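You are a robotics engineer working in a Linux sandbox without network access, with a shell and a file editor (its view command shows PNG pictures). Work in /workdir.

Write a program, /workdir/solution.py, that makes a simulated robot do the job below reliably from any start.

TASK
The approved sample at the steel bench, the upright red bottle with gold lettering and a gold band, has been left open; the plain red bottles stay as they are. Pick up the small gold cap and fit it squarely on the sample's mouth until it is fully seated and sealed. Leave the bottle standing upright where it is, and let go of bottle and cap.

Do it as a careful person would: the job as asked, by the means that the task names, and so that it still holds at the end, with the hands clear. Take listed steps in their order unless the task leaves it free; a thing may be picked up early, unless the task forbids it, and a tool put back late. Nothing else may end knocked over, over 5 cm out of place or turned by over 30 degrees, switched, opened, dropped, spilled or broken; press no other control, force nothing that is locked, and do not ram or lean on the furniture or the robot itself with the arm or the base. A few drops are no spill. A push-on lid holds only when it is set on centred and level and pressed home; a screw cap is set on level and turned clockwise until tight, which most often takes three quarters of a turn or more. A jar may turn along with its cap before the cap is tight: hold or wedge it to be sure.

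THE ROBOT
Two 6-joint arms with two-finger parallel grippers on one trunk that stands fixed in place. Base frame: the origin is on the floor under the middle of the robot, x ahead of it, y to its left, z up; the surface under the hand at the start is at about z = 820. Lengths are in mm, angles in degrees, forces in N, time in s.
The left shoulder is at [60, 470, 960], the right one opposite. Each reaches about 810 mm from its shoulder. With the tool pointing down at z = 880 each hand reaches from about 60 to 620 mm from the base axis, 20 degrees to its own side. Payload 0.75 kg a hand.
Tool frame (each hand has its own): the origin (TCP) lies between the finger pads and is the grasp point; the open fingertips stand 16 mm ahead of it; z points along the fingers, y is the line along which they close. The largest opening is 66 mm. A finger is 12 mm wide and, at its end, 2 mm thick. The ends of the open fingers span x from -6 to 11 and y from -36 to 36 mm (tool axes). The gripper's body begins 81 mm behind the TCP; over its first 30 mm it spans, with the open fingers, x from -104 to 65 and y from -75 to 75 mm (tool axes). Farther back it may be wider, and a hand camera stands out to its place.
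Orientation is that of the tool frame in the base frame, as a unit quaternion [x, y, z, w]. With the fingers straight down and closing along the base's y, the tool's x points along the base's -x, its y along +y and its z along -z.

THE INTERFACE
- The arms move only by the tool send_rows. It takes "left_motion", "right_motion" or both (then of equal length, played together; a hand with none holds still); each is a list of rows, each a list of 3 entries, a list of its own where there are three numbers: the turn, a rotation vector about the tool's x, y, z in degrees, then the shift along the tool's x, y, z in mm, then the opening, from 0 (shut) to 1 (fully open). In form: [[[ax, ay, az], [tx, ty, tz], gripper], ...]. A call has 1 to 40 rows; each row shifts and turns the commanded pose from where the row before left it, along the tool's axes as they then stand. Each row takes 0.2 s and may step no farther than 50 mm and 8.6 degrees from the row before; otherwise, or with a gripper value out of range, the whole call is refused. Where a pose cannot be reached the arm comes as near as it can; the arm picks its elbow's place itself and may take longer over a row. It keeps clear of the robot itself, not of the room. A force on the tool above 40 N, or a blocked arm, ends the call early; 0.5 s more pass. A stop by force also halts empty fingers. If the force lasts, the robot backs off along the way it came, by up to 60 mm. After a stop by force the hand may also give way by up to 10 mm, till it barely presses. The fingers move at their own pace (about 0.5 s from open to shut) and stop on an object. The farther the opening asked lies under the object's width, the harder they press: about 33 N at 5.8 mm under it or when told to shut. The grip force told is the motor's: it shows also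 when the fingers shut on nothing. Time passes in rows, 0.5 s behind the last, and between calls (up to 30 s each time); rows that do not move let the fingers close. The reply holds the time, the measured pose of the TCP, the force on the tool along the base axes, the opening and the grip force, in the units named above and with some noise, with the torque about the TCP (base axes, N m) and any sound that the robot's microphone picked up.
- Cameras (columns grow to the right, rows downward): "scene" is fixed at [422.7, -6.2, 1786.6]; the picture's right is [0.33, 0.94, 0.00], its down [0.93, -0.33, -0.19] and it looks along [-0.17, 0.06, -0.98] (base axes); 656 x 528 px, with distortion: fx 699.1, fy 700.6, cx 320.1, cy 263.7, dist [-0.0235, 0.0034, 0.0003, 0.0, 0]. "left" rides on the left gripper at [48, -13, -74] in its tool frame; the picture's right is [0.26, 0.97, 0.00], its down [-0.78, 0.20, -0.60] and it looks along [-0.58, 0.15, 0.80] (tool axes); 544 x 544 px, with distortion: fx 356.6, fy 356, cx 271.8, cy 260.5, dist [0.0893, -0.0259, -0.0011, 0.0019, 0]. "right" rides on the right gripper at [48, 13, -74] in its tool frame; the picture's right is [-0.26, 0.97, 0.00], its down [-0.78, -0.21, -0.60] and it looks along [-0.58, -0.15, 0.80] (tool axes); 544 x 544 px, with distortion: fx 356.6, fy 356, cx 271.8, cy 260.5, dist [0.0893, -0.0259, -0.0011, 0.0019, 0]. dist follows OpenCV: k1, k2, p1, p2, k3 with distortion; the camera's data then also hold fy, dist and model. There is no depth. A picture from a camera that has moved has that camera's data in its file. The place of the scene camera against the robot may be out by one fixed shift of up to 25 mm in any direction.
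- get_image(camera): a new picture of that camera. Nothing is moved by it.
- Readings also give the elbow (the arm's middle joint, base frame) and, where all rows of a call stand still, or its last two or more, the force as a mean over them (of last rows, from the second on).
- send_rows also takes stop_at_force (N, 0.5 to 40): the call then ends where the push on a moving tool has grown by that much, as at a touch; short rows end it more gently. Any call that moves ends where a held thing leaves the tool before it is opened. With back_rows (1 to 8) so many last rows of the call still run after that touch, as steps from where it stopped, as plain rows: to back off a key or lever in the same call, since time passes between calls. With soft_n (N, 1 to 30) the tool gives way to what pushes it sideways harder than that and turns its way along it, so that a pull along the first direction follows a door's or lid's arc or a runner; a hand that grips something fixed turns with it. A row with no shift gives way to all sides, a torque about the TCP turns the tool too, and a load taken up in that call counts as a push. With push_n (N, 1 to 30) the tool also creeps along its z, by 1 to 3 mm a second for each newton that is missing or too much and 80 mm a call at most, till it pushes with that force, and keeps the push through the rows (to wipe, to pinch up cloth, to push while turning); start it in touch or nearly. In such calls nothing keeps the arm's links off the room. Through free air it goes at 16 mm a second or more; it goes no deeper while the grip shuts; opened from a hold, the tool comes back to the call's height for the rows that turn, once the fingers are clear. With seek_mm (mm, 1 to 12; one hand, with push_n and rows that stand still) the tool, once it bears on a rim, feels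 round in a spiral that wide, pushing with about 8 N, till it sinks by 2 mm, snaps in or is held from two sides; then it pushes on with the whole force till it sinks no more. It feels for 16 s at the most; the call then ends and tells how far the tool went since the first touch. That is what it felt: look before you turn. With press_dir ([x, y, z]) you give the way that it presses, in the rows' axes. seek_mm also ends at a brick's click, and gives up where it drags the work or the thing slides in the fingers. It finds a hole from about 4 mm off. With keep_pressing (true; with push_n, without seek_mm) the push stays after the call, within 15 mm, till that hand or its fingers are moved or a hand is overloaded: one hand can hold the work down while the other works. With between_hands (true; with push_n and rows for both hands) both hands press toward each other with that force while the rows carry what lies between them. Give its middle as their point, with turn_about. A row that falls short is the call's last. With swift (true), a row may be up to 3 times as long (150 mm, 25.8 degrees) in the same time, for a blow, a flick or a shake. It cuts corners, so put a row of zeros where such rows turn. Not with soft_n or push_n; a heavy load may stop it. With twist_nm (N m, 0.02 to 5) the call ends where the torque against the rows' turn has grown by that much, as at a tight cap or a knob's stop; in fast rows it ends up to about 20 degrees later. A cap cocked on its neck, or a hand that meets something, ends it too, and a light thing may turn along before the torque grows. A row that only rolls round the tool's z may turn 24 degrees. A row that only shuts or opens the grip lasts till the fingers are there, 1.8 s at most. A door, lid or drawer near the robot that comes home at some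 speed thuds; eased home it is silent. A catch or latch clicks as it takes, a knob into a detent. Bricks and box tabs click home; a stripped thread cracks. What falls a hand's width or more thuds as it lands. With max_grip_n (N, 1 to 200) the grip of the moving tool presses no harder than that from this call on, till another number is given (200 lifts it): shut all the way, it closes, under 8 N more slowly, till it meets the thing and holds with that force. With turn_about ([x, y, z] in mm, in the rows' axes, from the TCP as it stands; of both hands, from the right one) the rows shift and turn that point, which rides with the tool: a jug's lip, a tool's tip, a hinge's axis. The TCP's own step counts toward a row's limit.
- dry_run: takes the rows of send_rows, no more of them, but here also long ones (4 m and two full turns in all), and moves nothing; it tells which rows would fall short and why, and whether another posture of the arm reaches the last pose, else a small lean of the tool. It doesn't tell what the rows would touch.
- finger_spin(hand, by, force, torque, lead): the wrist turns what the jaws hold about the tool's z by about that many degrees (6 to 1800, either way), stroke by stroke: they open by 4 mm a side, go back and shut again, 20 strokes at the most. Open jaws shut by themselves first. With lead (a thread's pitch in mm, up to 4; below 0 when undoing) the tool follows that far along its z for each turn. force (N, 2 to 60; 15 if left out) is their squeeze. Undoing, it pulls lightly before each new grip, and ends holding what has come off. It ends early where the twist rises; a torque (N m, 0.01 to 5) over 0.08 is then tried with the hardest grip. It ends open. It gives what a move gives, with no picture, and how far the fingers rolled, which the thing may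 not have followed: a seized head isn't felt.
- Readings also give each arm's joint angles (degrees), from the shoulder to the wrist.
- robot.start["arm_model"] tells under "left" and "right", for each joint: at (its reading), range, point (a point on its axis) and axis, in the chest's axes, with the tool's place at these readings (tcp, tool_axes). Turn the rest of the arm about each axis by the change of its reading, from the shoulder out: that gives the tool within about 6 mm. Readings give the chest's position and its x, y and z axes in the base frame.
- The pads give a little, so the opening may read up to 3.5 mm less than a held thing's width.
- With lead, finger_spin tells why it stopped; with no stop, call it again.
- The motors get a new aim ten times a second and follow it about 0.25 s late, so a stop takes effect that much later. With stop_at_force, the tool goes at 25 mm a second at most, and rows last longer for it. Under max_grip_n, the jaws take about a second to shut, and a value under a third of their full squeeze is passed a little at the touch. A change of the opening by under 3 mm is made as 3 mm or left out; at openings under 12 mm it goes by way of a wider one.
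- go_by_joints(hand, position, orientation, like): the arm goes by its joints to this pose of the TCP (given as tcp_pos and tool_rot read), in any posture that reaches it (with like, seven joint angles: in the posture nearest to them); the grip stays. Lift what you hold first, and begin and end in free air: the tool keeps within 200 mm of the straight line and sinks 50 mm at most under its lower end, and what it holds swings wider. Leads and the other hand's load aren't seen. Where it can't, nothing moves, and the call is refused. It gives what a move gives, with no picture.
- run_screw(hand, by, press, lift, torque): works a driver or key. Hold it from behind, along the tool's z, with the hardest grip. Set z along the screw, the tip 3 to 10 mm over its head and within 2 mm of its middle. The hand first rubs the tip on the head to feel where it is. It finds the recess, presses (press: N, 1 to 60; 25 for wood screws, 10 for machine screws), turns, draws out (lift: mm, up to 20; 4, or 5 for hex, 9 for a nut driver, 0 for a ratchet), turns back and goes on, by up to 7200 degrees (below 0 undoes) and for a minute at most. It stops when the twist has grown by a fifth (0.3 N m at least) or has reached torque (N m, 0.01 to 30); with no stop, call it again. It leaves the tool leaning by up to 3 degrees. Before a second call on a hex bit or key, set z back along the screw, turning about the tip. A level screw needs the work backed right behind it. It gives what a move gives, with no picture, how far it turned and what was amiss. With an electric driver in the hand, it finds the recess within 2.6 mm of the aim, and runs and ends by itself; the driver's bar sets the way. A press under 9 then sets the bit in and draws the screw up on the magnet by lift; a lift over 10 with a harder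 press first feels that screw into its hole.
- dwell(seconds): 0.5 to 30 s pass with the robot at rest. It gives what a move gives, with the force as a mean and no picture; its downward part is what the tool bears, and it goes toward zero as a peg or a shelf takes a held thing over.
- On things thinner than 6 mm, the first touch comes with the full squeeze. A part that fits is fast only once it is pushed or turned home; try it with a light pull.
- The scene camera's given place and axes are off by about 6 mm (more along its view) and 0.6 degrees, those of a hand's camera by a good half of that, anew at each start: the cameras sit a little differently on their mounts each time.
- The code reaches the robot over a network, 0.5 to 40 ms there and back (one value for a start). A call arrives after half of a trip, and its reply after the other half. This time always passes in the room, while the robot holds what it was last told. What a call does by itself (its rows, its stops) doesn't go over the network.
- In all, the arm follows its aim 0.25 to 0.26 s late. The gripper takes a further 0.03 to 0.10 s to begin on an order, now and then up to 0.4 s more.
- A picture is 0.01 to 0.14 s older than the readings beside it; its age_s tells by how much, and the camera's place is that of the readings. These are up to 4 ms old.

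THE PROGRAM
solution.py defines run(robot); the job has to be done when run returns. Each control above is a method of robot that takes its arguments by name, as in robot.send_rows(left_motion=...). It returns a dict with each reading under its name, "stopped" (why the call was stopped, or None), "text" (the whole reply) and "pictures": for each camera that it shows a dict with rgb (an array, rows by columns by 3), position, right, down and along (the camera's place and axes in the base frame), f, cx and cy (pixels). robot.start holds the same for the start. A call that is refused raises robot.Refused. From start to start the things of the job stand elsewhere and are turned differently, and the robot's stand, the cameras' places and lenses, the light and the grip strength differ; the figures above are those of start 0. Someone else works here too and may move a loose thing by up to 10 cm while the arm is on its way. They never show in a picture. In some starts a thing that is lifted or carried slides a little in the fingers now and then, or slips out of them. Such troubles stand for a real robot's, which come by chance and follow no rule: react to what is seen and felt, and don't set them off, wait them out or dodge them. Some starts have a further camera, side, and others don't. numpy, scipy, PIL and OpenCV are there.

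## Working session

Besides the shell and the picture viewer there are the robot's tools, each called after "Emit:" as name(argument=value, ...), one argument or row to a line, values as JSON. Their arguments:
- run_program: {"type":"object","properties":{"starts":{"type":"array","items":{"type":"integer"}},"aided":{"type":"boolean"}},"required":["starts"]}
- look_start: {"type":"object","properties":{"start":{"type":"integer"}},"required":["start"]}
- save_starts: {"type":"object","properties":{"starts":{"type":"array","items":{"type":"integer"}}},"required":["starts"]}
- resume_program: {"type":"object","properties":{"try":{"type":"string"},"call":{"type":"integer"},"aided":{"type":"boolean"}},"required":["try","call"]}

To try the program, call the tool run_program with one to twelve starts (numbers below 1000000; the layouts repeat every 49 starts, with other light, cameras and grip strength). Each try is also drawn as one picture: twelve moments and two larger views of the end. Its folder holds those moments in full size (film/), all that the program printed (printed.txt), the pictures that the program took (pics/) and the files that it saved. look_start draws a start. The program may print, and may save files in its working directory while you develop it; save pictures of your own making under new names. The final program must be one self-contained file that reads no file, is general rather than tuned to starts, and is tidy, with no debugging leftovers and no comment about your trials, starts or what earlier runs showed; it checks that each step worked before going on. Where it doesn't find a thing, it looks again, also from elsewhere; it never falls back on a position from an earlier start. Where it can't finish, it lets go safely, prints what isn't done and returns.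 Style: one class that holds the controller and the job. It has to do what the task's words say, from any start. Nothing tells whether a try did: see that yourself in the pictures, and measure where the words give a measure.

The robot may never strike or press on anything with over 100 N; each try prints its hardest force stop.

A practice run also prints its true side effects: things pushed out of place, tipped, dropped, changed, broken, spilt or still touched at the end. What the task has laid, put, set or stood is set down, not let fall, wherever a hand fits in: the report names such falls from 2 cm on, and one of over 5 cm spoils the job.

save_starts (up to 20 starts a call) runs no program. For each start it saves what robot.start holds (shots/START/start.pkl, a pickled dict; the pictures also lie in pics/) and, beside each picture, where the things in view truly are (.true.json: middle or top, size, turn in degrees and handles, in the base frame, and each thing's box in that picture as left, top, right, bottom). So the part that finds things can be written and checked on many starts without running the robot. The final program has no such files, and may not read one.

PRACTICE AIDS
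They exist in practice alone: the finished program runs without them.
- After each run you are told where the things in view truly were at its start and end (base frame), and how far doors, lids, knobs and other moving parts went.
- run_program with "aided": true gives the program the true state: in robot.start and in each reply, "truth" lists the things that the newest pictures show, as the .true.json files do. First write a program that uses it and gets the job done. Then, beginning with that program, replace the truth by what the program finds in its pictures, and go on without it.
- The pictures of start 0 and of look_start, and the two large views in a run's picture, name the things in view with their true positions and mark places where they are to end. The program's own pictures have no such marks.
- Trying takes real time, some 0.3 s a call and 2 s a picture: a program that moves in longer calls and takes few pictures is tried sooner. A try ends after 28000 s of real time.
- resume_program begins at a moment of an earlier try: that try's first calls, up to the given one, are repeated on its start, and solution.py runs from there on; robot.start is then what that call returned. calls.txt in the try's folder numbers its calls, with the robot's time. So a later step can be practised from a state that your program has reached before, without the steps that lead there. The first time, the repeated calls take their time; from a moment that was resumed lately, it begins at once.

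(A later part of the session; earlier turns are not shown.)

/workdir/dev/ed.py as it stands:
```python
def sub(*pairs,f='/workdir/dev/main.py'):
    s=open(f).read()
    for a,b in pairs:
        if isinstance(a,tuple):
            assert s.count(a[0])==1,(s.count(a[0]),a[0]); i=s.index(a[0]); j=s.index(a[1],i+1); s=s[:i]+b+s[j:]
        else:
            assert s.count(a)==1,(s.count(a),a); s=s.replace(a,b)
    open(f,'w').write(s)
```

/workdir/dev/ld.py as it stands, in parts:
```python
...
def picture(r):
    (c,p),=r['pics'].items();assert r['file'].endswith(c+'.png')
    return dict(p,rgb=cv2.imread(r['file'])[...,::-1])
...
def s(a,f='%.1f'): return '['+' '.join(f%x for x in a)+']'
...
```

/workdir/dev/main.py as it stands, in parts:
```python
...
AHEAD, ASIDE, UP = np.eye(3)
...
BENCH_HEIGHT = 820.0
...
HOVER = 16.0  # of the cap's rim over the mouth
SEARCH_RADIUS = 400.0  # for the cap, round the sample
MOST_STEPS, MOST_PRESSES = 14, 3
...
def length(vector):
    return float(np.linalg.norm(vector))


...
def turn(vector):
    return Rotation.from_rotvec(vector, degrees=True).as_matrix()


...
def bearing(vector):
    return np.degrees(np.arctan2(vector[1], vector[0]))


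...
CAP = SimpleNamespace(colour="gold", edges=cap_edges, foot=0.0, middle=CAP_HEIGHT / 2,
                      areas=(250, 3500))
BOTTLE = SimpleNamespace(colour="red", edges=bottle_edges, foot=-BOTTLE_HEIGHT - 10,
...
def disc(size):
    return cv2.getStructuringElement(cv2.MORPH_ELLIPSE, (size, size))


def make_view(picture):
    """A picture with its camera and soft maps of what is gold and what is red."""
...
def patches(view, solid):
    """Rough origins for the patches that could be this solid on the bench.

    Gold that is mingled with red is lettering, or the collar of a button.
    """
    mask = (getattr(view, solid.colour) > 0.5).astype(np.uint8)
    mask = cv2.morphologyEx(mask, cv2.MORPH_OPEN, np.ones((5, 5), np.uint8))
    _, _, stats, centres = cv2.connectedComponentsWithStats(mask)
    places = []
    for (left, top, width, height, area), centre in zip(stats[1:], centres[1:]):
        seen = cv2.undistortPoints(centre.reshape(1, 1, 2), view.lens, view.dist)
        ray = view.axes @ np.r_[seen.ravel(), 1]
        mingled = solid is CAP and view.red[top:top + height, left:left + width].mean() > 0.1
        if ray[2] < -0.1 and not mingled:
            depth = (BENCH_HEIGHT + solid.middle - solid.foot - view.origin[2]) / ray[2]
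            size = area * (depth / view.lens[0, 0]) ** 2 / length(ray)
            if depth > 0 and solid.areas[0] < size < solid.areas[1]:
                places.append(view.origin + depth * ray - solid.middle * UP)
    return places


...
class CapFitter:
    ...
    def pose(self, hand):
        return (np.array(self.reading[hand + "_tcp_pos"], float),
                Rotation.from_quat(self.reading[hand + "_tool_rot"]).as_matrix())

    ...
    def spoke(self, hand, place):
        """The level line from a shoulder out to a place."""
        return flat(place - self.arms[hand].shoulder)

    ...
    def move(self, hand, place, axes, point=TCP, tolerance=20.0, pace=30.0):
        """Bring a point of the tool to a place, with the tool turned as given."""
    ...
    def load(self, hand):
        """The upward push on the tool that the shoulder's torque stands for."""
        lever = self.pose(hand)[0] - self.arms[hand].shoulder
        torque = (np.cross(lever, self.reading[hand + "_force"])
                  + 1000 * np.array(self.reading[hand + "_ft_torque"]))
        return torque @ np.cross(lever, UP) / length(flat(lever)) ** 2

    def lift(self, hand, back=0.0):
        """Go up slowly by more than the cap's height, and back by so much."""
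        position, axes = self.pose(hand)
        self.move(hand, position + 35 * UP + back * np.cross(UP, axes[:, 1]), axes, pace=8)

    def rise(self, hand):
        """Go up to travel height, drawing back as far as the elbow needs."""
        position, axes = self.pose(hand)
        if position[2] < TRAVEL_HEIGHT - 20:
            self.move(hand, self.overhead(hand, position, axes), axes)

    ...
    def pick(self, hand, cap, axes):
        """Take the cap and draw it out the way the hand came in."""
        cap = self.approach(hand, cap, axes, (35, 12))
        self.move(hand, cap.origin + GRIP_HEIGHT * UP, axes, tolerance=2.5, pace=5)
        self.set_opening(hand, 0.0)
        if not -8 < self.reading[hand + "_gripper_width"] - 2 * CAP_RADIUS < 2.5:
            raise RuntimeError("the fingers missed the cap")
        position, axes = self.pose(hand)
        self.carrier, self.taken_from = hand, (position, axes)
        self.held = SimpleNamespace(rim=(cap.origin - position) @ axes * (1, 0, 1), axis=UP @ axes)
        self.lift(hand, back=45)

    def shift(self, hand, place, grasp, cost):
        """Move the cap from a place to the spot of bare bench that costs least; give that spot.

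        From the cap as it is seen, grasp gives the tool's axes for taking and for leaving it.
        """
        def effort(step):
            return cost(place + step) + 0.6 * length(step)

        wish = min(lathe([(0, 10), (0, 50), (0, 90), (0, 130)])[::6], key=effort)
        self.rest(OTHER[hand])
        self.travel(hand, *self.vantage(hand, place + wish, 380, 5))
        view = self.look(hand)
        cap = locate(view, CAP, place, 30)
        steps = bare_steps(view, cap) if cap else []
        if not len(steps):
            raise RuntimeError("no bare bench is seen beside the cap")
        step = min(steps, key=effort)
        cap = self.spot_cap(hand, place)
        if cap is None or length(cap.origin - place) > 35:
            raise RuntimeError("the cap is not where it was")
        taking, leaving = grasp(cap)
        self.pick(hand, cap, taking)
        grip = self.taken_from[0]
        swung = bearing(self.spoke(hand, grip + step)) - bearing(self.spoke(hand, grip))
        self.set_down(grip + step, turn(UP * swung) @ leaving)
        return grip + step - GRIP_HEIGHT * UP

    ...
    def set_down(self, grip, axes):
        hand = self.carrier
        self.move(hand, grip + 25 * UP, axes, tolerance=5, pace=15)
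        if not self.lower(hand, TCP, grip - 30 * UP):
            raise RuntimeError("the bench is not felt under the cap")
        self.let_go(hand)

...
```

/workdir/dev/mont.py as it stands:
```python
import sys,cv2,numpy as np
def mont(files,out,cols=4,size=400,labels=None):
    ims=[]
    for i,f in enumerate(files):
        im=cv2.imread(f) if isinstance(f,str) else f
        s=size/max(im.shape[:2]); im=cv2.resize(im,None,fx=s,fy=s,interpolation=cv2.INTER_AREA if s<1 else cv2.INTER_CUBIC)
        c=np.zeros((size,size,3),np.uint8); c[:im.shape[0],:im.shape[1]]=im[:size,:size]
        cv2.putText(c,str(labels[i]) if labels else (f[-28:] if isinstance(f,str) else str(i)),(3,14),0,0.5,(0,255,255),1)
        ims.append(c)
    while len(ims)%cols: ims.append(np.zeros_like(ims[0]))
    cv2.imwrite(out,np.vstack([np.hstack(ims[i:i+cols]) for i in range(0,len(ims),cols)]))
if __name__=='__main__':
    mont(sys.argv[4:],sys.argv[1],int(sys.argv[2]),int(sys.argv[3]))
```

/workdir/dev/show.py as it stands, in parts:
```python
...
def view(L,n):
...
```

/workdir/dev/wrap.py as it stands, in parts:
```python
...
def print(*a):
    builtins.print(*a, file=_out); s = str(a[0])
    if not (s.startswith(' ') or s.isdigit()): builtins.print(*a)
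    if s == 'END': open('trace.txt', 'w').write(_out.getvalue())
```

View /workdir/dev/m1.png

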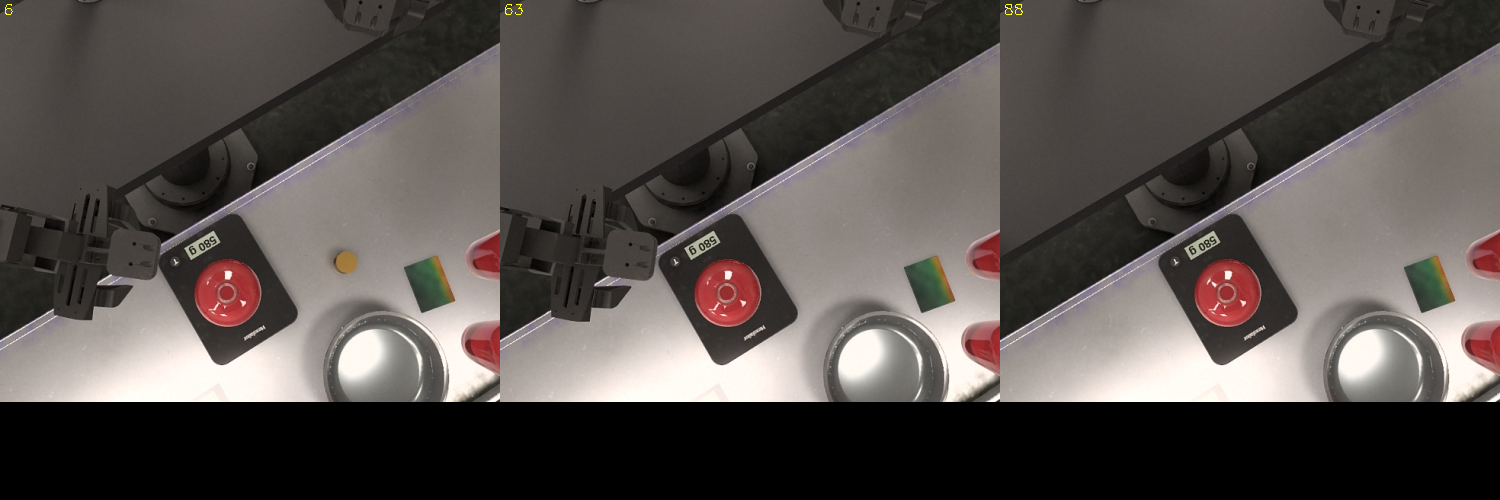

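```bash
cd /workdir && cat > dev/pt.py <<'E'
from show import *
def pats(view):
    solid=M.CAP
    mask = (view.gold > 0.5).astype(np.uint8)
    mask = cv2.morphologyEx(mask, cv2.MORPH_OPEN, np.ones((5, 5), np.uint8))
    _, lab, stats, centres = cv2.connectedComponentsWithStats(mask)
    D={k:cv2.dilate(cv2.erode(view.red,M.disc(3)),M.disc(k)) for k in (11,15)}
    lg=np.log(view.rgb+8)
    for i,((left, top, width, height, area), centre) in enumerate(zip(stats[1:], centres[1:])):
        seen = cv2.undistortPoints(centre.reshape(1, 1, 2), view.lens, view.dist)
        ray = view.axes @ np.r_[seen.ravel(), 1]
        if ray[2] < -0.1:
            depth = (820 + 13.5 - view.origin[2]) / ray[2]
            size = area * (depth / view.lens[0, 0]) ** 2 / M.length(ray)
            if depth > 0 and solid.areas[0] < size < solid.areas[1]:
                m=lab==i+1
                yield view.origin + depth * ray,size,view.red[top:top + height, left:left + width].mean(),D[11][m].mean(),D[15][m].mean(),np.median((lg[...,0]-lg[...,1])[m]),np.median((lg[...,1]-lg[...,2])[m])
G={'cap':[],'estop':[],'other':[]}
for run in sorted(sum([glob.glob('runs/'+a) for a in sys.argv[1:]],[])):
    L,F=load(run)
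    for r in L[:130]:
        if r['tag']!='pic': continue
        p=picture(r)
        if p['position'][2]<1190: continue
        v=M.make_view(p)
        for P,*x in pats(v):
            d=np.linalg.norm((P-r['bot']['centre'])[:2])
            k='cap' if np.linalg.norm(P-r['cap']['centre'])<60 else 'estop' if 620<P[0]<900 and -500<P[1]<-150 else 'other'
            if k!='other' or d<400: G[k].append([*P[:2],d,*x])
for k,A in G.items():
    A=np.array(A);print(k,len(A))
    if len(A):
        for q in (0,50,100): print('  ',s(np.percentile(A,q,axis=0),'%.2f'))
print(np.array(G['other'])[:,:4].round().astype(int).tolist()[:40])
E
python dev/pt.py '019*' '021*' '022*' '023*'
```

```text
cap 107
   [301.62 25.78 151.33 837.34 0.00 0.00 0.00 0.08 0.41]
   [435.09 134.85 210.74 1186.38 0.00 0.00 0.00 0.20 0.58]
   [528.25 328.62 376.58 1360.60 0.00 0.00 0.00 0.32 0.83]
estop 15
   [701.05 -483.00 484.80 359.42 0.00 0.00 0.00 0.13 0.61]
   [767.23 -380.53 521.18 1342.85 0.03 0.17 0.32 0.14 0.76]
   [814.40 -273.29 628.49 1688.44 0.10 0.26 0.57 0.20 1.10]
other 63
   [317.20 -368.27 3.17 256.69 0.00 0.00 0.00 0.03 0.21]
   [484.35 -4.17 283.91 375.89 0.00 0.00 0.00 0.16 0.61]
   [621.15 324.91 387.53 1758.89 0.13 0.44 0.69 0.29 0.78]
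[[391, -53, 3, 1754], [435, -33, 9, 1665], [341, -111, 11, 1710], [341, -170, 21, 1601], [324, 32, 32, 1454], [348, 106, 13, 1528], [348, 106, 13, 1513], [322, -73, 18, 1337], [621, 269, 388, 397], [618, 269, 387, 344], [453, -82, 16, 1665], [617, 269, 386, 341], [366, -4, 37, 1645], [366, -4, 38, 1653], [433, -146, 8, 1244], [529, -324, 284, 267], [529, -324, 284, 270], [342, -113, 18, 1319], [529, -324, 284, 270], [342, -112, 17, 1298], [529, -324, 284, 270], [350, -79, 14, 1759], [345, -35, 11, 1348], [457, -132, 20, 1728], [484, -368, 382, 278], [484, -368, 383, 299], [345, -29, 16, 1646], [495, 325, 372, 315], [484, -368, 383, 299], [345, -29, 16, 1643], [484, -368, 383, 299], [317, -166, 34, 1658], [553, 289, 381, 361], [549, 290, 380, 305], [549, 290, 380, 359], [373, -53, 17, 1663], [379, -81, 12, 1643], [368, -89, 23, 1725], [566, 266, 387, 345], [564, 267, 386, 374]]
```

```bash
cd /workdir && sed -i 's/D={k:cv2.dilate(cv2.erode(view.red,M.disc(3)),M.disc(k)) for k in (11,15)}/D={11:cv2.dilate(view.red,M.disc(15)),15:cv2.dilate(view.red,M.disc(21))}/; s/^print(np.array(G\[.other.\]).*/print(np.array(G["estop"]).round(2).tolist())/' dev/pt.py && python dev/pt.py '019*' '021*' '022*' '023*' '017_start81'
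```

```text
cap 110
   [301.62 25.78 151.33 683.62 0.00 0.00 0.00 0.08 0.41]
   [431.02 134.83 211.20 1185.38 0.00 0.00 0.00 0.20 0.58]
   [528.25 328.62 376.58 1360.60 0.00 0.00 0.00 0.32 0.83]
estop 17
   [701.05 -483.00 409.18 359.42 0.00 0.03 0.19 0.13 0.61]
   [766.28 -364.21 520.87 1357.53 0.03 0.47 0.75 0.14 0.76]
   [814.40 -273.29 628.49 1688.44 0.32 0.71 0.99 0.20 1.11]
other 64
   [317.20 -368.27 3.17 256.69 0.00 0.00 0.00 0.03 0.21]
   [484.34 -16.49 283.85 377.49 0.00 0.00 0.00 0.16 0.62]
   [621.15 324.91 387.53 1882.40 0.13 0.78 0.97 0.29 0.78]
[[762.19, -353.14, 409.18, 1390.3, 0.32, 0.47, 0.75, 0.18, 1.11], [762.22, -353.14, 409.21, 1388.29, 0.32, 0.47, 0.75, 0.18, 1.11], [701.06, -454.67, 517.57, 359.42, 0.0, 0.03, 0.19, 0.13, 0.76], [701.05, -454.46, 517.4, 362.01, 0.0, 0.03, 0.19, 0.14, 0.76], [701.06, -454.67, 519.77, 359.42, 0.0, 0.03, 0.19, 0.13, 0.77], [767.79, -363.59, 627.88, 1372.22, 0.03, 0.6, 0.86, 0.19, 0.67], [707.75, -273.31, 521.18, 1675.44, 0.08, 0.34, 0.53, 0.14, 0.92], [766.28, -361.43, 625.27, 1357.53, 0.03, 0.61, 0.87, 0.2, 0.67], [707.11, -273.5, 520.87, 1688.44, 0.08, 0.32, 0.5, 0.14, 0.94], [767.23, -363.42, 627.37, 1342.85, 0.04, 0.6, 0.86, 0.2, 0.67], [707.06, -273.29, 520.68, 1681.96, 0.1, 0.34, 0.53, 0.14, 0.93], [768.03, -364.21, 628.49, 1309.46, 0.03, 0.61, 0.88, 0.19, 0.67], [814.4, -482.89, 557.36, 1177.59, 0.0, 0.71, 0.99, 0.13, 0.63], [811.68, -381.25, 484.8, 1496.07, 0.05, 0.39, 0.63, 0.15, 1.09], [811.27, -483.0, 555.34, 1184.59, 0.0, 0.65, 0.96, 0.13, 0.61], [812.88, -380.53, 485.25, 1488.52, 0.05, 0.39, 0.63, 0.15, 1.1], [811.45, -481.28, 554.19, 1258.45, 0.01, 0.68, 0.96, 0.13, 0.64]]
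```

```bash
cd /workdir/dev && cat > e.py <<'E'
from ed import *
sub(
('areas=(250, 3500)','areas=(420, 3500)'),
('Gold that is mingled with red is lettering, or the collar of a button.','Gold that lies right beside red is lettering, or the collar of a button.'),
('''    _, _, stats, centres = cv2.connectedComponentsWithStats(mask)
    places = []
    for (left, top, width, height, area), centre in zip(stats[1:], centres[1:]):
        seen = cv2.undistortPoints(centre.reshape(1, 1, 2), view.lens, view.dist)
        ray = view.axes @ np.r_[seen.ravel(), 1]
        mingled = solid is CAP and view.red[top:top + height, left:left + width].mean() > 0.1
        if ray[2] < -0.1 and not mingled:
            depth = (BENCH_HEIGHT + solid.middle - solid.foot - view.origin[2]) / ray[2]
            size = area * (depth / view.lens[0, 0]) ** 2 / length(ray)
            if depth > 0 and solid.areas[0] < size < solid.areas[1]:
                places.append(view.origin + depth * ray - solid.middle * UP)
''','''    count, labels, stats, centres = cv2.connectedComponentsWithStats(mask)
    beside_red = cv2.dilate(view.red, disc(21))
    places = []
    for patch in range(1, count):
        seen = cv2.undistortPoints(centres[patch].reshape(1, 1, 2), view.lens, view.dist)
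        ray = view.axes @ np.r_[seen.ravel(), 1]
        if ray[2] > -0.1 or solid is CAP and beside_red[labels == patch].mean() > 0.3:
            continue
        depth = (BENCH_HEIGHT + solid.middle - solid.foot - view.origin[2]) / ray[2]
        size = stats[patch, cv2.CC_STAT_AREA] * (depth / view.lens[0, 0]) ** 2 / length(ray)
        if depth > 0 and solid.areas[0] < size < solid.areas[1]:
            places.append(view.origin + depth * ray - solid.middle * UP)
'''),
(('    def lift(','    def rise('),'''    def lift(self, hand, height=LIFT, back=0.0):
        position, axes = self.pose(hand)
        self.move(hand, position + height * UP + back * np.cross(UP, axes[:, 1]), axes, pace=8)

'''),
('self.lift(hand, back=45)','self.lift(hand, back=25)'),
('''SEARCH_RADIUS = 400.0''','''LIFT = 35.0  # takes the fingers off the cap, or the cap off the neck
SEARCH_RADIUS = 400.0'''),
('''        swung = bearing(self.spoke(hand, grip + step)) - bearing(self.spoke(hand, grip))
        self.set_down(grip + step, turn(UP * swung) @ leaving)
''','''        swung = turn(UP * (bearing(self.spoke(hand, grip + step)) - bearing(self.spoke(hand, grip))))
        if cap.fallen:
            self.lift(hand, 2 * LIFT)
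            self.move(hand, grip + step + 3 * LIFT * UP, swung @ leaving)
        self.set_down(grip + step, swung @ leaving)
'''),
)
E
python e.py; cd ..; cat dev/main.py dev/wrap.py dev/fault.py > solution.py;  python dev/ld.py runs/023_start2 95 135 | grep -v " red \| r gold\|capped\| r move\|<travel\|<rise" | cut -c1-150 | sed 's/lag\[[^]]*\]//; s/F\[[^]]*\]//' | head -120
```

```text
95 l lower<set_down [287.8 110.5 847.9]  L6 w33  T[-109.0 202.0 -205.5] 107 0
96 l lower<set_down [287.5 110.6 844.7]  L7 w33  T[-109.0 202.0 -208.5] 107 0
97 l lower<set_down [287.3 111.1 842.2]  L6 w33  T[-109.0 202.0 -210.5] 107 0
98 l lower<set_down [287.8 111.2 839.1]  L7 w33  T[-109.0 202.0 -213.5] 107 0
99 l lower<set_down [288.2 111.2 836.1]  L7 w33  T[-108.0 202.0 -216.5] 107 0
100 l lower<set_down [288.2 111.3 835.0]  L10 w33  T[-109.0 202.0 -217.5] 107 0
101 l lower<set_down [289.0 110.8 834.4]  L11 w33  T[-108.0 202.0 -218.5] 104 0
102 l lower<set_down [289.1 110.7 834.3]  L19 w33  T[-108.0 202.0 -218.5] 104 0
103 l let_go<set_down [289.1 110.8 834.4]  L6 w33  T[-108.0 202.0 -218.5] 104 0
104 l set_opening<let_go [282.5 106.2 835.2]  L4 w65  T[-99.0 197.0 -220.5] 90 0
105 l move<lift [285.0 108.0 863.1]  L-9 w66  T[-99.0 197.0 -220.5] 90 0
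121 r set_opening<pick [299.7 112.9 839.8]  L1 w26  T[-100.0 189.0 -221.5] 90 0
122 r let_go<stand_clear [299.9 113.7 840.9]  L2 w26  T[-99.0 190.0 -220.5] 90 0
123 r set_opening<let_go [300.0 113.6 840.7]  L1 w66  T[-99.0 188.0 -220.5] 90 0
```

```bash
cd /workdir; wc -l dev/main.py; sed -n 1,420p dev/main.py
```

```text
1137 dev/main.py
"""Fit the gold cap on the open sample bottle and press it home.

The arms are soft and read some millimetres off, so every fine step is steered
by sight: outlines of cap and bottle are fitted in the hand cameras, and only
their places relative to each other are trusted. One hand carries the cap while
the other watches from the side. Lengths are in mm, angles in degrees.
"""
from itertools import product
from types import SimpleNamespace

import cv2
import numpy as np
from scipy.interpolate import CubicSpline
from scipy.spatial.transform import Rotation

HANDS = ("left", "right")
OTHER = {"left": "right", "right": "left"}
AHEAD, ASIDE, UP = np.eye(3)
TCP = np.zeros(3)

# The things of the job.
BENCH_HEIGHT = 820.0
CAP_RADIUS, CAP_HEIGHT = 18.5, 27.0
BOTTLE_RADIUS, BOTTLE_HEIGHT = 48.5, 208.0
SEAT_DEPTH = 22.5
BOTTLE_FOOT = (-206.0, 38.2)  # height from the mouth, radius
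BOTTLE_SHOULDER = [(-74.5, 47.9), (-62.5, 48.6), (-52.5, 48.0), (-43.0, 45.3),
                   (-34.9, 36.7), (-29.3, 26.8), (-24.5, 17.6)]
NECK_BORE = [(-19.4, 8.68), (-0.69, 9.2), (-0.24, 9.73), (0.0, 10.9)]
NECK_WALL = [(0.0, 10.9), (-0.38, 12.95), (-1.6, 13.23), (-3.42, 13.0), (-4.74, 13.11),
             (-6.38, 13.61), (-6.9, 13.85), (-8.32, 13.29), (-10.87, 12.55), (-13.16, 12.62),
             (-15.6, 14.37), (-18.97, 14.88), (-20.22, 13.65)]

# The arms. A posture is azimuth, shoulder, elbow and the wrist's rotation vector.
PLAY = np.array([0.12, 1.05, 0.45, 0.25, 0.25, 0.2])  # half of friction's dead band
SAG = np.array([0.0, -1.2, -0.35, 0.0, -0.2, 0.0])  # the middle of that band
STIFFNESS = np.array([185e3, 185e3, 145e3, 60e3, 60e3, 60e3])  # N mm per radian
EASY_REACH, FULL_REACH = 515.0, 540.0  # from shoulder to wrist
LEANS = (40, 55)  # of a hand that holds the cap
TIPPING_LEANS = (55, -15)  # of a hand before and after it tips the cap
TRAVEL_HEIGHT = BENCH_HEIGHT + 290
FULL_WIDTH = 66.0
FINGERTIP = np.array([7.0, 0.0, 16.0])
FINGER_END = [(-7.4, 0, -14), (-1.6, 0, 16), (8.2, 0, 16), (8.2, 1.8, 16), (14.7, 13.1, -14)]
FINGER = np.array(FINGER_END + [(24.7, 30.4, -60), (-16.3, 45, -60), (-16.3, 0, -60)])
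HAND_CORNERS = np.array([(x, side * y, z) for side in (-1, 1) for x, y, z in [
    (0, 36, 16), (30, 80, -95), (-30, 80, -95), (-104, 30, -95), (65, 35, -85)]])
AMPLE_ROOM = 35.0

GRIP_HEIGHT = 23.0  # of the TCP over the cap's rim
HOVER = 16.0  # of the cap's rim over the mouth
LIFT = 35.0  # takes the fingers off the cap, or the cap off the neck
SEARCH_RADIUS = 400.0  # for the cap, round the sample
MOST_STEPS, MOST_PRESSES = 14, 3


def unit(vector):
    return vector / (np.linalg.norm(vector, axis=-1, keepdims=True) + 1e-12)


def flat(vector):
    return vector * np.array([1.0, 1.0, 0.0])


def length(vector):
    return float(np.linalg.norm(vector))


def ramp(value, low, high):
    return np.clip((value - low) / (high - low), 0, 1)


def turn(vector):
    return Rotation.from_rotvec(vector, degrees=True).as_matrix()


def turn_vector(matrix):
    return Rotation.from_matrix(matrix).as_rotvec(degrees=True)


def swing(start, end):
    """The shortest turn from one direction to another."""
    axis = np.cross(start, end) + 1e-9 * ASIDE
    return turn(unit(axis) * np.degrees(np.arctan2(length(axis), start @ end)))


def bearing(vector):
    return np.degrees(np.arctan2(vector[1], vector[0]))


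def leaning(azimuth, lean):
    """Tool axes with the fingers raised from straight down toward an azimuth."""
    return turn(UP * azimuth) @ turn(ASIDE * (180 - lean))


def ring(height, radius, angles):
    x, y = radius * np.cos(angles), radius * np.sin(angles)
    return np.stack(np.broadcast_arrays(x, y, height), -1)


def lathe(profile):
    angles = np.linspace(0, 2 * np.pi, 96, endpoint=False)
    return np.vstack([ring(height, radius, angles) for height, radius in profile])


def rounded(profile):
    way = np.r_[0, np.cumsum(np.linalg.norm(np.diff(profile, axis=0), axis=1))]
    return CubicSpline(way, profile, bc_type="natural")(np.linspace(0, way[-1], 25))


def silhouette(eye, cloud):
    """The closed line of those points that bound a convex thing for an eye."""
    local = (cloud - eye) @ swing(UP, unit(cloud.mean(0) - eye))
    seen = local[:, :2] / np.maximum(local[:, 2:], 10)
    order = cv2.convexHull(seen.astype(np.float32), returnPoints=False)[:, 0]
    return cloud[np.r_[order, order[0]]]


def cap_edges(eye):
    """The cap's edges for an eye in its frame, each with whether it is outline."""
    away = max(length(eye[:2]), CAP_RADIUS + 0.1)
    half = np.arccos(CAP_RADIUS / away)
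    near = np.radians(bearing(eye)) + np.linspace(-half, half, 25)
    far = np.radians(bearing(eye)) + np.linspace(half, 2 * np.pi - half, 35)
    edges = [(ring((0, CAP_HEIGHT), CAP_RADIUS, angle), True) for angle in near[[0, -1]]]
    for height, facing in ((0, -1), (CAP_HEIGHT, 1)):
        face_shown = facing * (eye[2] - height) / away
        edges.append((ring(height, CAP_RADIUS, near), face_shown < -0.02))
        if face_shown > 0.08:
            edges.append((ring(height, CAP_RADIUS, far), True))
    return edges


def bottle_edges(eye):
    return [(silhouette(eye, lathe([BOTTLE_FOOT, *rounded(BOTTLE_SHOULDER)])), True)]


# Solids of revolution. The cap's origin is the middle of its rim, the bottle's
# that of its mouth.
CAP = SimpleNamespace(colour="gold", edges=cap_edges, foot=0.0, middle=CAP_HEIGHT / 2,
                      areas=(420, 3500))
BOTTLE = SimpleNamespace(colour="red", edges=bottle_edges, foot=-BOTTLE_HEIGHT - 10,
                         middle=-100.0, areas=(3000, 24000))


def disc(size):
    return cv2.getStructuringElement(cv2.MORPH_ELLIPSE, (size, size))


def make_view(picture):
    """A picture with its camera and soft maps of what is gold and what is red."""
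    rgb = cv2.GaussianBlur(np.asarray(picture["rgb"], np.float32), (0, 0), 0.7)
    log = np.log(cv2.GaussianBlur(rgb, (0, 0), 0.8) + 8)
    redness, yellowness = log[..., 0] - log[..., 1], log[..., 1] - log[..., 2]
    grey = ((rgb[..., 1] > 50) & (rgb.max(2) < 235)
            & (abs(redness) < 0.3) & (abs(yellowness) < 0.3))
    if grey.any():
        redness = redness - np.median(redness[grey])
        yellowness = yellowness - np.median(yellowness[grey])
    axes = np.array([picture["right"], picture["down"], picture["along"]], float).T
    return SimpleNamespace(
        rgb=rgb,
        gold=(ramp(yellowness, 0.1, 0.35) * ramp(0.85 * yellowness - redness, 0, 0.1)
              * ramp(redness, -0.06, 0.03)),
        red=ramp(redness - np.maximum(yellowness, 0), 0.15, 0.45),
        fingers=np.zeros(rgb.shape[:2], np.float32),
        origin=np.array(picture["position"], float),
        axes=Rotation.from_matrix(axes).as_matrix(),
        lens=np.array([[picture["f"], 0, picture["cx"]],
                       [0, picture.get("fy", picture["f"]), picture["cy"]], [0, 0, 1.0]]),
        dist=np.array(picture.get("dist", np.zeros(5)), float))


def project(view, points):
    local = (points - view.origin) @ view.axes
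    x, y = np.moveaxis(np.clip(local[..., :2] / np.maximum(local[..., 2:], 1), -1.4, 1.4), -1, 0)
    k1, k2, p1, p2, k3 = view.dist
    square = x * x + y * y
    gain = 1 + square * (k1 + square * (k2 + square * k3))
    bent = np.stack([x * gain + 2 * p1 * x * y + p2 * (square + 2 * x * x),
                     y * gain + 2 * p2 * x * y + p1 * (square + 2 * y * y)], -1)
    return bent * np.diag(view.lens)[:2] + view.lens[:2, 2]


def in_picture(view, pixels, margin=2):
    size = np.array(view.rgb.shape[1::-1])
    return np.all((pixels >= margin) & (pixels < size - margin), -1)


def sample(image, pixels):
    grid = pixels.reshape(len(pixels), -1, 2).astype(np.float32)
    values = cv2.remap(image, grid, None, cv2.INTER_LINEAR, borderMode=cv2.BORDER_REPLICATE)
    return values.reshape(pixels.shape[:-1] + image.shape[2:])


def stations(view, line, spacing):
    """Points every few pixels along a line, with its normals in the picture."""
    local = (line - view.origin) @ view.axes
    seen = np.c_[local[:, :2], np.ones(len(line))] / np.maximum(local[:, 2:], 10)
    way = np.r_[0, np.cumsum(np.linalg.norm(np.diff(seen[:, :2], axis=0), axis=1))]
    way *= view.lens[0, 0]

    def at(marks):
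        x, y, nearness = (np.interp(marks, way, column) for column in seen.T)
        return view.origin + (np.c_[x, y, np.ones(len(x))] / nearness[:, None]) @ view.axes.T

    marks = np.arange(spacing, way[-1] - 0.7 * spacing, spacing)
    marks = marks[in_picture(view, project(view, at(marks)))]
    tangents = unit(project(view, at(marks + 1)) - project(view, at(marks - 1)))
    return at(marks), np.c_[tangents[:, 1], -tangents[:, 0]]


def contour(view, solid, origin, axis):
    """Points on a solid's visible edges, their normals, and which are outline."""
    axes = swing(UP, axis)
    eye = (view.origin - origin) @ axes
    spacing = np.clip(0.08 * abs(solid.middle) * view.lens[0, 0] / length(eye), 1.5, 4)
    parts = []
    for line, outline in solid.edges(eye):
        points, normals = stations(view, origin + line @ axes.T, spacing)
        parts.append((points, normals, np.full(len(points), outline)))
    points, normals, outer = (np.concatenate(part) for part in zip(*parts))
    outward = project(view, points) - project(view, origin + solid.middle * axis)
    normals *= np.sign((outward * normals).sum(1, keepdims=True))
    if len(points) and length(eye) > 125:
        free = sample(view.fingers, project(view, points)) < 0.5
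        points, normals, outer = points[free], normals[free], outer[free]
    return points, normals, outer


def edge_choices(view, colour, pixels, normals, outer, reach):
    """Offsets of the edges across a contour, and how well each suits the solid."""
    offsets = np.arange(-reach - 5, reach + 5.1, 0.5)
    across = pixels[:, None] + offsets[:, None] * normals[:, None]
    tangents = np.c_[-normals[:, 1], normals[:, 0]]
    strips = across[:, :, None] + np.array([[-1.5], [0], [1.5]]) * tangents[:, None, None]
    shades = sample(view.rgb, strips).mean(2)
    tint = cv2.blur(sample(colour, strips).mean(2), (9, 1))
    slope = np.linalg.norm(shades[:, 2:] - shades[:, :-2], axis=2)
    before, here, after = slope[:, 8:-10], slope[:, 9:-9], slope[:, 10:-8]
    within, beyond = tint[:, 4:-16], tint[:, 16:-4]
    suits = np.where(outer[:, None], ramp(within - beyond, -0.02, 0.5) * (1.15 - beyond),
                     tint[:, 10:-10])
    contrast = (here / (cv2.blur(shades.mean(2), (9, 1))[:, 10:-10] + 60)) ** 2
    peak = (here >= before) & (here > after) & in_picture(view, across[:, 10:-10], 1)
    shift = 0.25 * (before - after) / np.minimum(before - 2 * here + after, -1e-6)
    return offsets[10:-10] + shift * peak, peak * suits * contrast / (contrast + 0.01)


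def best_shift(view, colour, points, normals, radius):
    """The shift with which an outline best encloses a colour."""
    every = max(1, len(points) // 50)
    points, normals = points[::every], normals[::every]
    axes = swing(UP, unit(points.mean(0) - view.origin))
    best = np.zeros(3)
    for span, depth, count in ((1, 1, 25), (1 / 6, 1 / 3, 7), (1 / 18, 1 / 9, 5)):
        side = np.linspace(-span, span, count)
        grid = np.stack(np.meshgrid(side, side, np.linspace(-depth, depth, 7)), -1)
        shifts = best + radius * grid.reshape(-1, 3) @ axes.T
        pixels = project(view, points + shifts[:, None])
        step = sum(sample(colour, pixels - gap * normals) - sample(colour, pixels + gap * normals)
                   for gap in (2, 6))
        best = shifts[(step * in_picture(view, pixels)).sum(1).argmax()]
    return best


def fit(view, solid, guess, upright, radius, sway=3.0, search=True):
    """Fit a solid to the picture's edges, from a guess of its origin and axis.

    The result holds origin, axis, and the share and the number of the contour's
    points that edges support.
    """
    origin, axis, colour = guess, upright, getattr(view, solid.colour)
    points, normals, outer = contour(view, solid, origin, axis)
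    if search and outer.sum() >= 12:
        origin = guess + best_shift(view, colour, points[outer], normals[outer], radius)
    prior = np.diag(np.r_[[radius] * 3, [np.radians(sway)] * 3, 0.4] ** -2.0)
    for reach in (12, 6, 3):
        points, normals, outer = contour(view, solid, origin, axis)
        if len(points) < 25:
            return SimpleNamespace(origin=guess, axis=upright, support=0.0, evidence=0.0)
        pixels = project(view, points)
        offsets, weights = edge_choices(view, colour, pixels, normals, outer, reach)
        by_shift = np.stack([((project(view, points + 0.1 * way) - pixels) * normals).sum(1) * 10
                             for way in np.eye(3)], 1)
        by_tilt = np.cross(points - origin, by_shift) @ (np.eye(3) - np.outer(axis, axis))
        effect = np.c_[by_shift, by_tilt, outer]
        strayed = np.r_[origin - guess, np.cross(upright, axis), 0]
        change = np.zeros(7)
        for width in np.geomspace(reach / 2, max(reach / 7, 0.8), 10):
            shares = weights * np.exp(-0.5 * ((offsets - (effect @ change)[:, None]) / width) ** 2)
            shares /= shares.sum(1, keepdims=True) + 0.06
            trust = max(width, 1.5) ** -2
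            system = trust * (effect.T * shares.sum(1)) @ effect + prior
            change = np.linalg.solve(
                system, trust * effect.T @ (shares * offsets).sum(1) - prior @ strayed)
        origin, axis = origin + change[:3], unit(axis + np.cross(change[3:6], axis))
    return SimpleNamespace(origin=origin, axis=axis, support=shares.sum(1).mean(),
                           evidence=shares.sum())


def neck_lines(view, mouth, axis, spacing):
    """Points where the sight grazes the glass neck, with their normals in the picture."""
    axes = swing(UP, axis)
    eye = (view.origin - mouth) @ axes
    parts = []
    for profile, side in product((np.array(NECK_BORE), np.array(NECK_WALL)), (-1, 1)):
        rise, flare = np.diff(profile, axis=0).T
        cosines = (profile[1:, 1] + flare / rise * (eye[2] - profile[1:, 0])) / length(eye[:2])
        angles = np.radians(bearing(eye)) + side * np.arccos(cosines.clip(-1, 1))
        knots = np.c_[np.repeat(profile, 2, axis=0)[1:-1], np.repeat(angles, 2)]
        line = ring(*np.linspace(knots[:-1], knots[1:], 8, axis=1).reshape(-1, 3).T)
        parts.append(stations(view, mouth + line @ axes.T, spacing))
    return [np.concatenate(part) for part in zip(*parts)]


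def fit_neck(view, mouth, axis, cap):
    """Fit the glass neck, which shows only as dark lines, in the view past the cap.

    The result holds origin, axis, and how far they stand out against the next best.
    """
    grey = cv2.GaussianBlur(np.log(view.rgb.mean(2) + 20), (0, 0), 1.0)
    bends = np.dstack([cv2.Sobel(grey, -1, *order) for order in ((2, 0), (1, 1), (0, 2))])
    bends /= np.sqrt(cv2.GaussianBlur(bends ** 2 @ (1, 2, 1), (0, 0), 2.5))[..., None] + 0.012
    hidden = np.pad(np.zeros_like(grey[2:, 2:]), 1, constant_values=1)
    outline = project(view, contour(view, CAP, cap.origin, cap.axis)[0])
    cv2.fillConvexPoly(hidden, cv2.convexHull(outline.astype(np.int32)), 1)
    bends[cv2.dilate(hidden, disc(9)) > 0] = 0
    sight = unit(mouth - view.origin)
    side = unit(np.cross(UP, sight))
    shifts, tilts = [side, np.cross(sight, side), sight], [side, np.cross(side, UP)]
    wide = np.array(list(product(np.arange(-12, 12.1, 0.4), np.arange(-5, 5.1, 0.5),
                                 (-3, 0, 3), (0,), (-2.5, 0, 2.5))))
    close = np.array(list(product((0, -1, 1), repeat=5))) * (0.2, 0.3, 1.2, 1.5, 1.0)
    for trials in [wide] + [close * scale for scale in np.geomspace(1, 0.15, 10)]:
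        points, normals = neck_lines(view, mouth, axis, 8 if trials is wide else 3)
        middle, turns = mouth - 10 * axis, turn(trials[:, 3:] @ tilts)
        middles = middle + trials[:, :3] @ shifts
        pixels = project(view, middles[:, None] + (points - middle) @ turns.transpose(0, 2, 1))
        x, y = normals.T
        scores = (sample(bends, pixels) * np.c_[x * x, 2 * x * y, y * y]).sum((1, 2))
        best = scores.argmax()
        axis = turns[best] @ axis
        mouth = middles[best] + 10 * axis
        if trials is wide:
            rivals = np.linalg.norm((wide - wide[best])[:, :2] / (1.5, 2.5), axis=1) > 1
            lead = scores[best] / (scores[rivals].max() + 1e-6)
    return SimpleNamespace(origin=mouth, axis=axis, lead=lead)


def patches(view, solid):
    """Rough origins for the patches that could be this solid on the bench.

    Gold that lies right beside red is lettering, or the collar of a button.
    """
    mask = (getattr(view, solid.colour) > 0.5).astype(np.uint8)
    mask = cv2.morphologyEx(mask, cv2.MORPH_OPEN, np.ones((5, 5), np.uint8))
    count, labels, stats, centres = cv2.connectedComponentsWithStats(mask)
    beside_red = cv2.dilate(view.red, disc(21))
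    places = []
    for patch in range(1, count):
        seen = cv2.undistortPoints(centres[patch].reshape(1, 1, 2), view.lens, view.dist)
        ray = view.axes @ np.r_[seen.ravel(), 1]
        if ray[2] > -0.1 or solid is CAP and beside_red[labels == patch].mean() > 0.3:
            continue
        depth = (BENCH_HEIGHT + solid.middle - solid.foot - view.origin[2]) / ray[2]
        size = stats[patch, cv2.CC_STAT_AREA] * (depth / view.lens[0, 0]) ** 2 / length(ray)
        if depth > 0 and solid.areas[0] < size < solid.areas[1]:
            places.append(view.origin + depth * ray - solid.middle * UP)
    return places


def upside_down(view, cap):
    """Whether a standing cap shows its inside, which is of a deeper gold than rim and wall."""
    axes = swing(UP, cap.axis)
    near = np.radians(bearing((view.origin - cap.origin) @ axes) + np.linspace(-50, 50, 20))
    depths = []
    for points in (lathe([(CAP_HEIGHT, 4), (CAP_HEIGHT, 9)]), lathe([(CAP_HEIGHT, CAP_RADIUS - 2)]),
                   ring(CAP.middle, CAP_RADIUS, near)):
        shades = np.log(sample(view.rgb, project(view, cap.origin + points @ axes.T)) + 8)
        depths.append(np.median(shades[:, 0] - shades[:, 2]))
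    return depths[0] > max(depths[1:]) + 0.4


def fit_cap(view, place, radius):
    """Fit a cap that stands or lies near a place.

    The result's origin is the point on which the cap rests. It also tells whether
    the cap has fallen over, and the heading of one that lies on its side. A cap on
    which a second one seems to stand is the mirror image in the bench.
    """
    cap = fit(view, CAP, place, UP, radius)
    above = fit(view, CAP, cap.origin + CAP_HEIGHT * cap.axis, UP, 30, search=False)
    cap = above if above.support > 0.45 else cap
    lying = max((fit(view, CAP, place + CAP_RADIUS * UP - CAP.middle * axis, axis, radius, 10)
                 for axis in ring(0, 1, np.radians(range(0, 180, 30)))),
                key=lambda found: found.support)
    if lying.support > max(0.7, cap.support + 0.1):
        return SimpleNamespace(origin=lying.origin + CAP.middle * lying.axis - CAP_RADIUS * UP,
                               axis=UP, support=lying.support, fallen=True,
                               heading=bearing(lying.axis))
    return SimpleNamespace(**vars(cap), fallen=upside_down(view, cap), heading=None)


def fit_bottle(view, place, radius):
    """Fit an upright bottle at several heights, since its outline can slide along its taper."""
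    rough = fit(view, BOTTLE, place, UP, radius)
    return max((fit(view, BOTTLE, rough.origin + rise * rough.axis, rough.axis, 20)
                for rise in (0, 25, -25)), key=lambda found: found.support)


def locate(view, solid, guess, radius):
    """Fit a solid near a guess, or wherever nearby it has been put."""
    others = sorted(patches(view, solid), key=lambda place: length(place - guess))
    for place in [guess] + [place for place in others if length(place - guess) < 160]:
        found = (fit_cap if solid is CAP else fit_bottle)(view, place, radius)
        if found.support > 0.45:
            return found
        radius = 30
    return None
```

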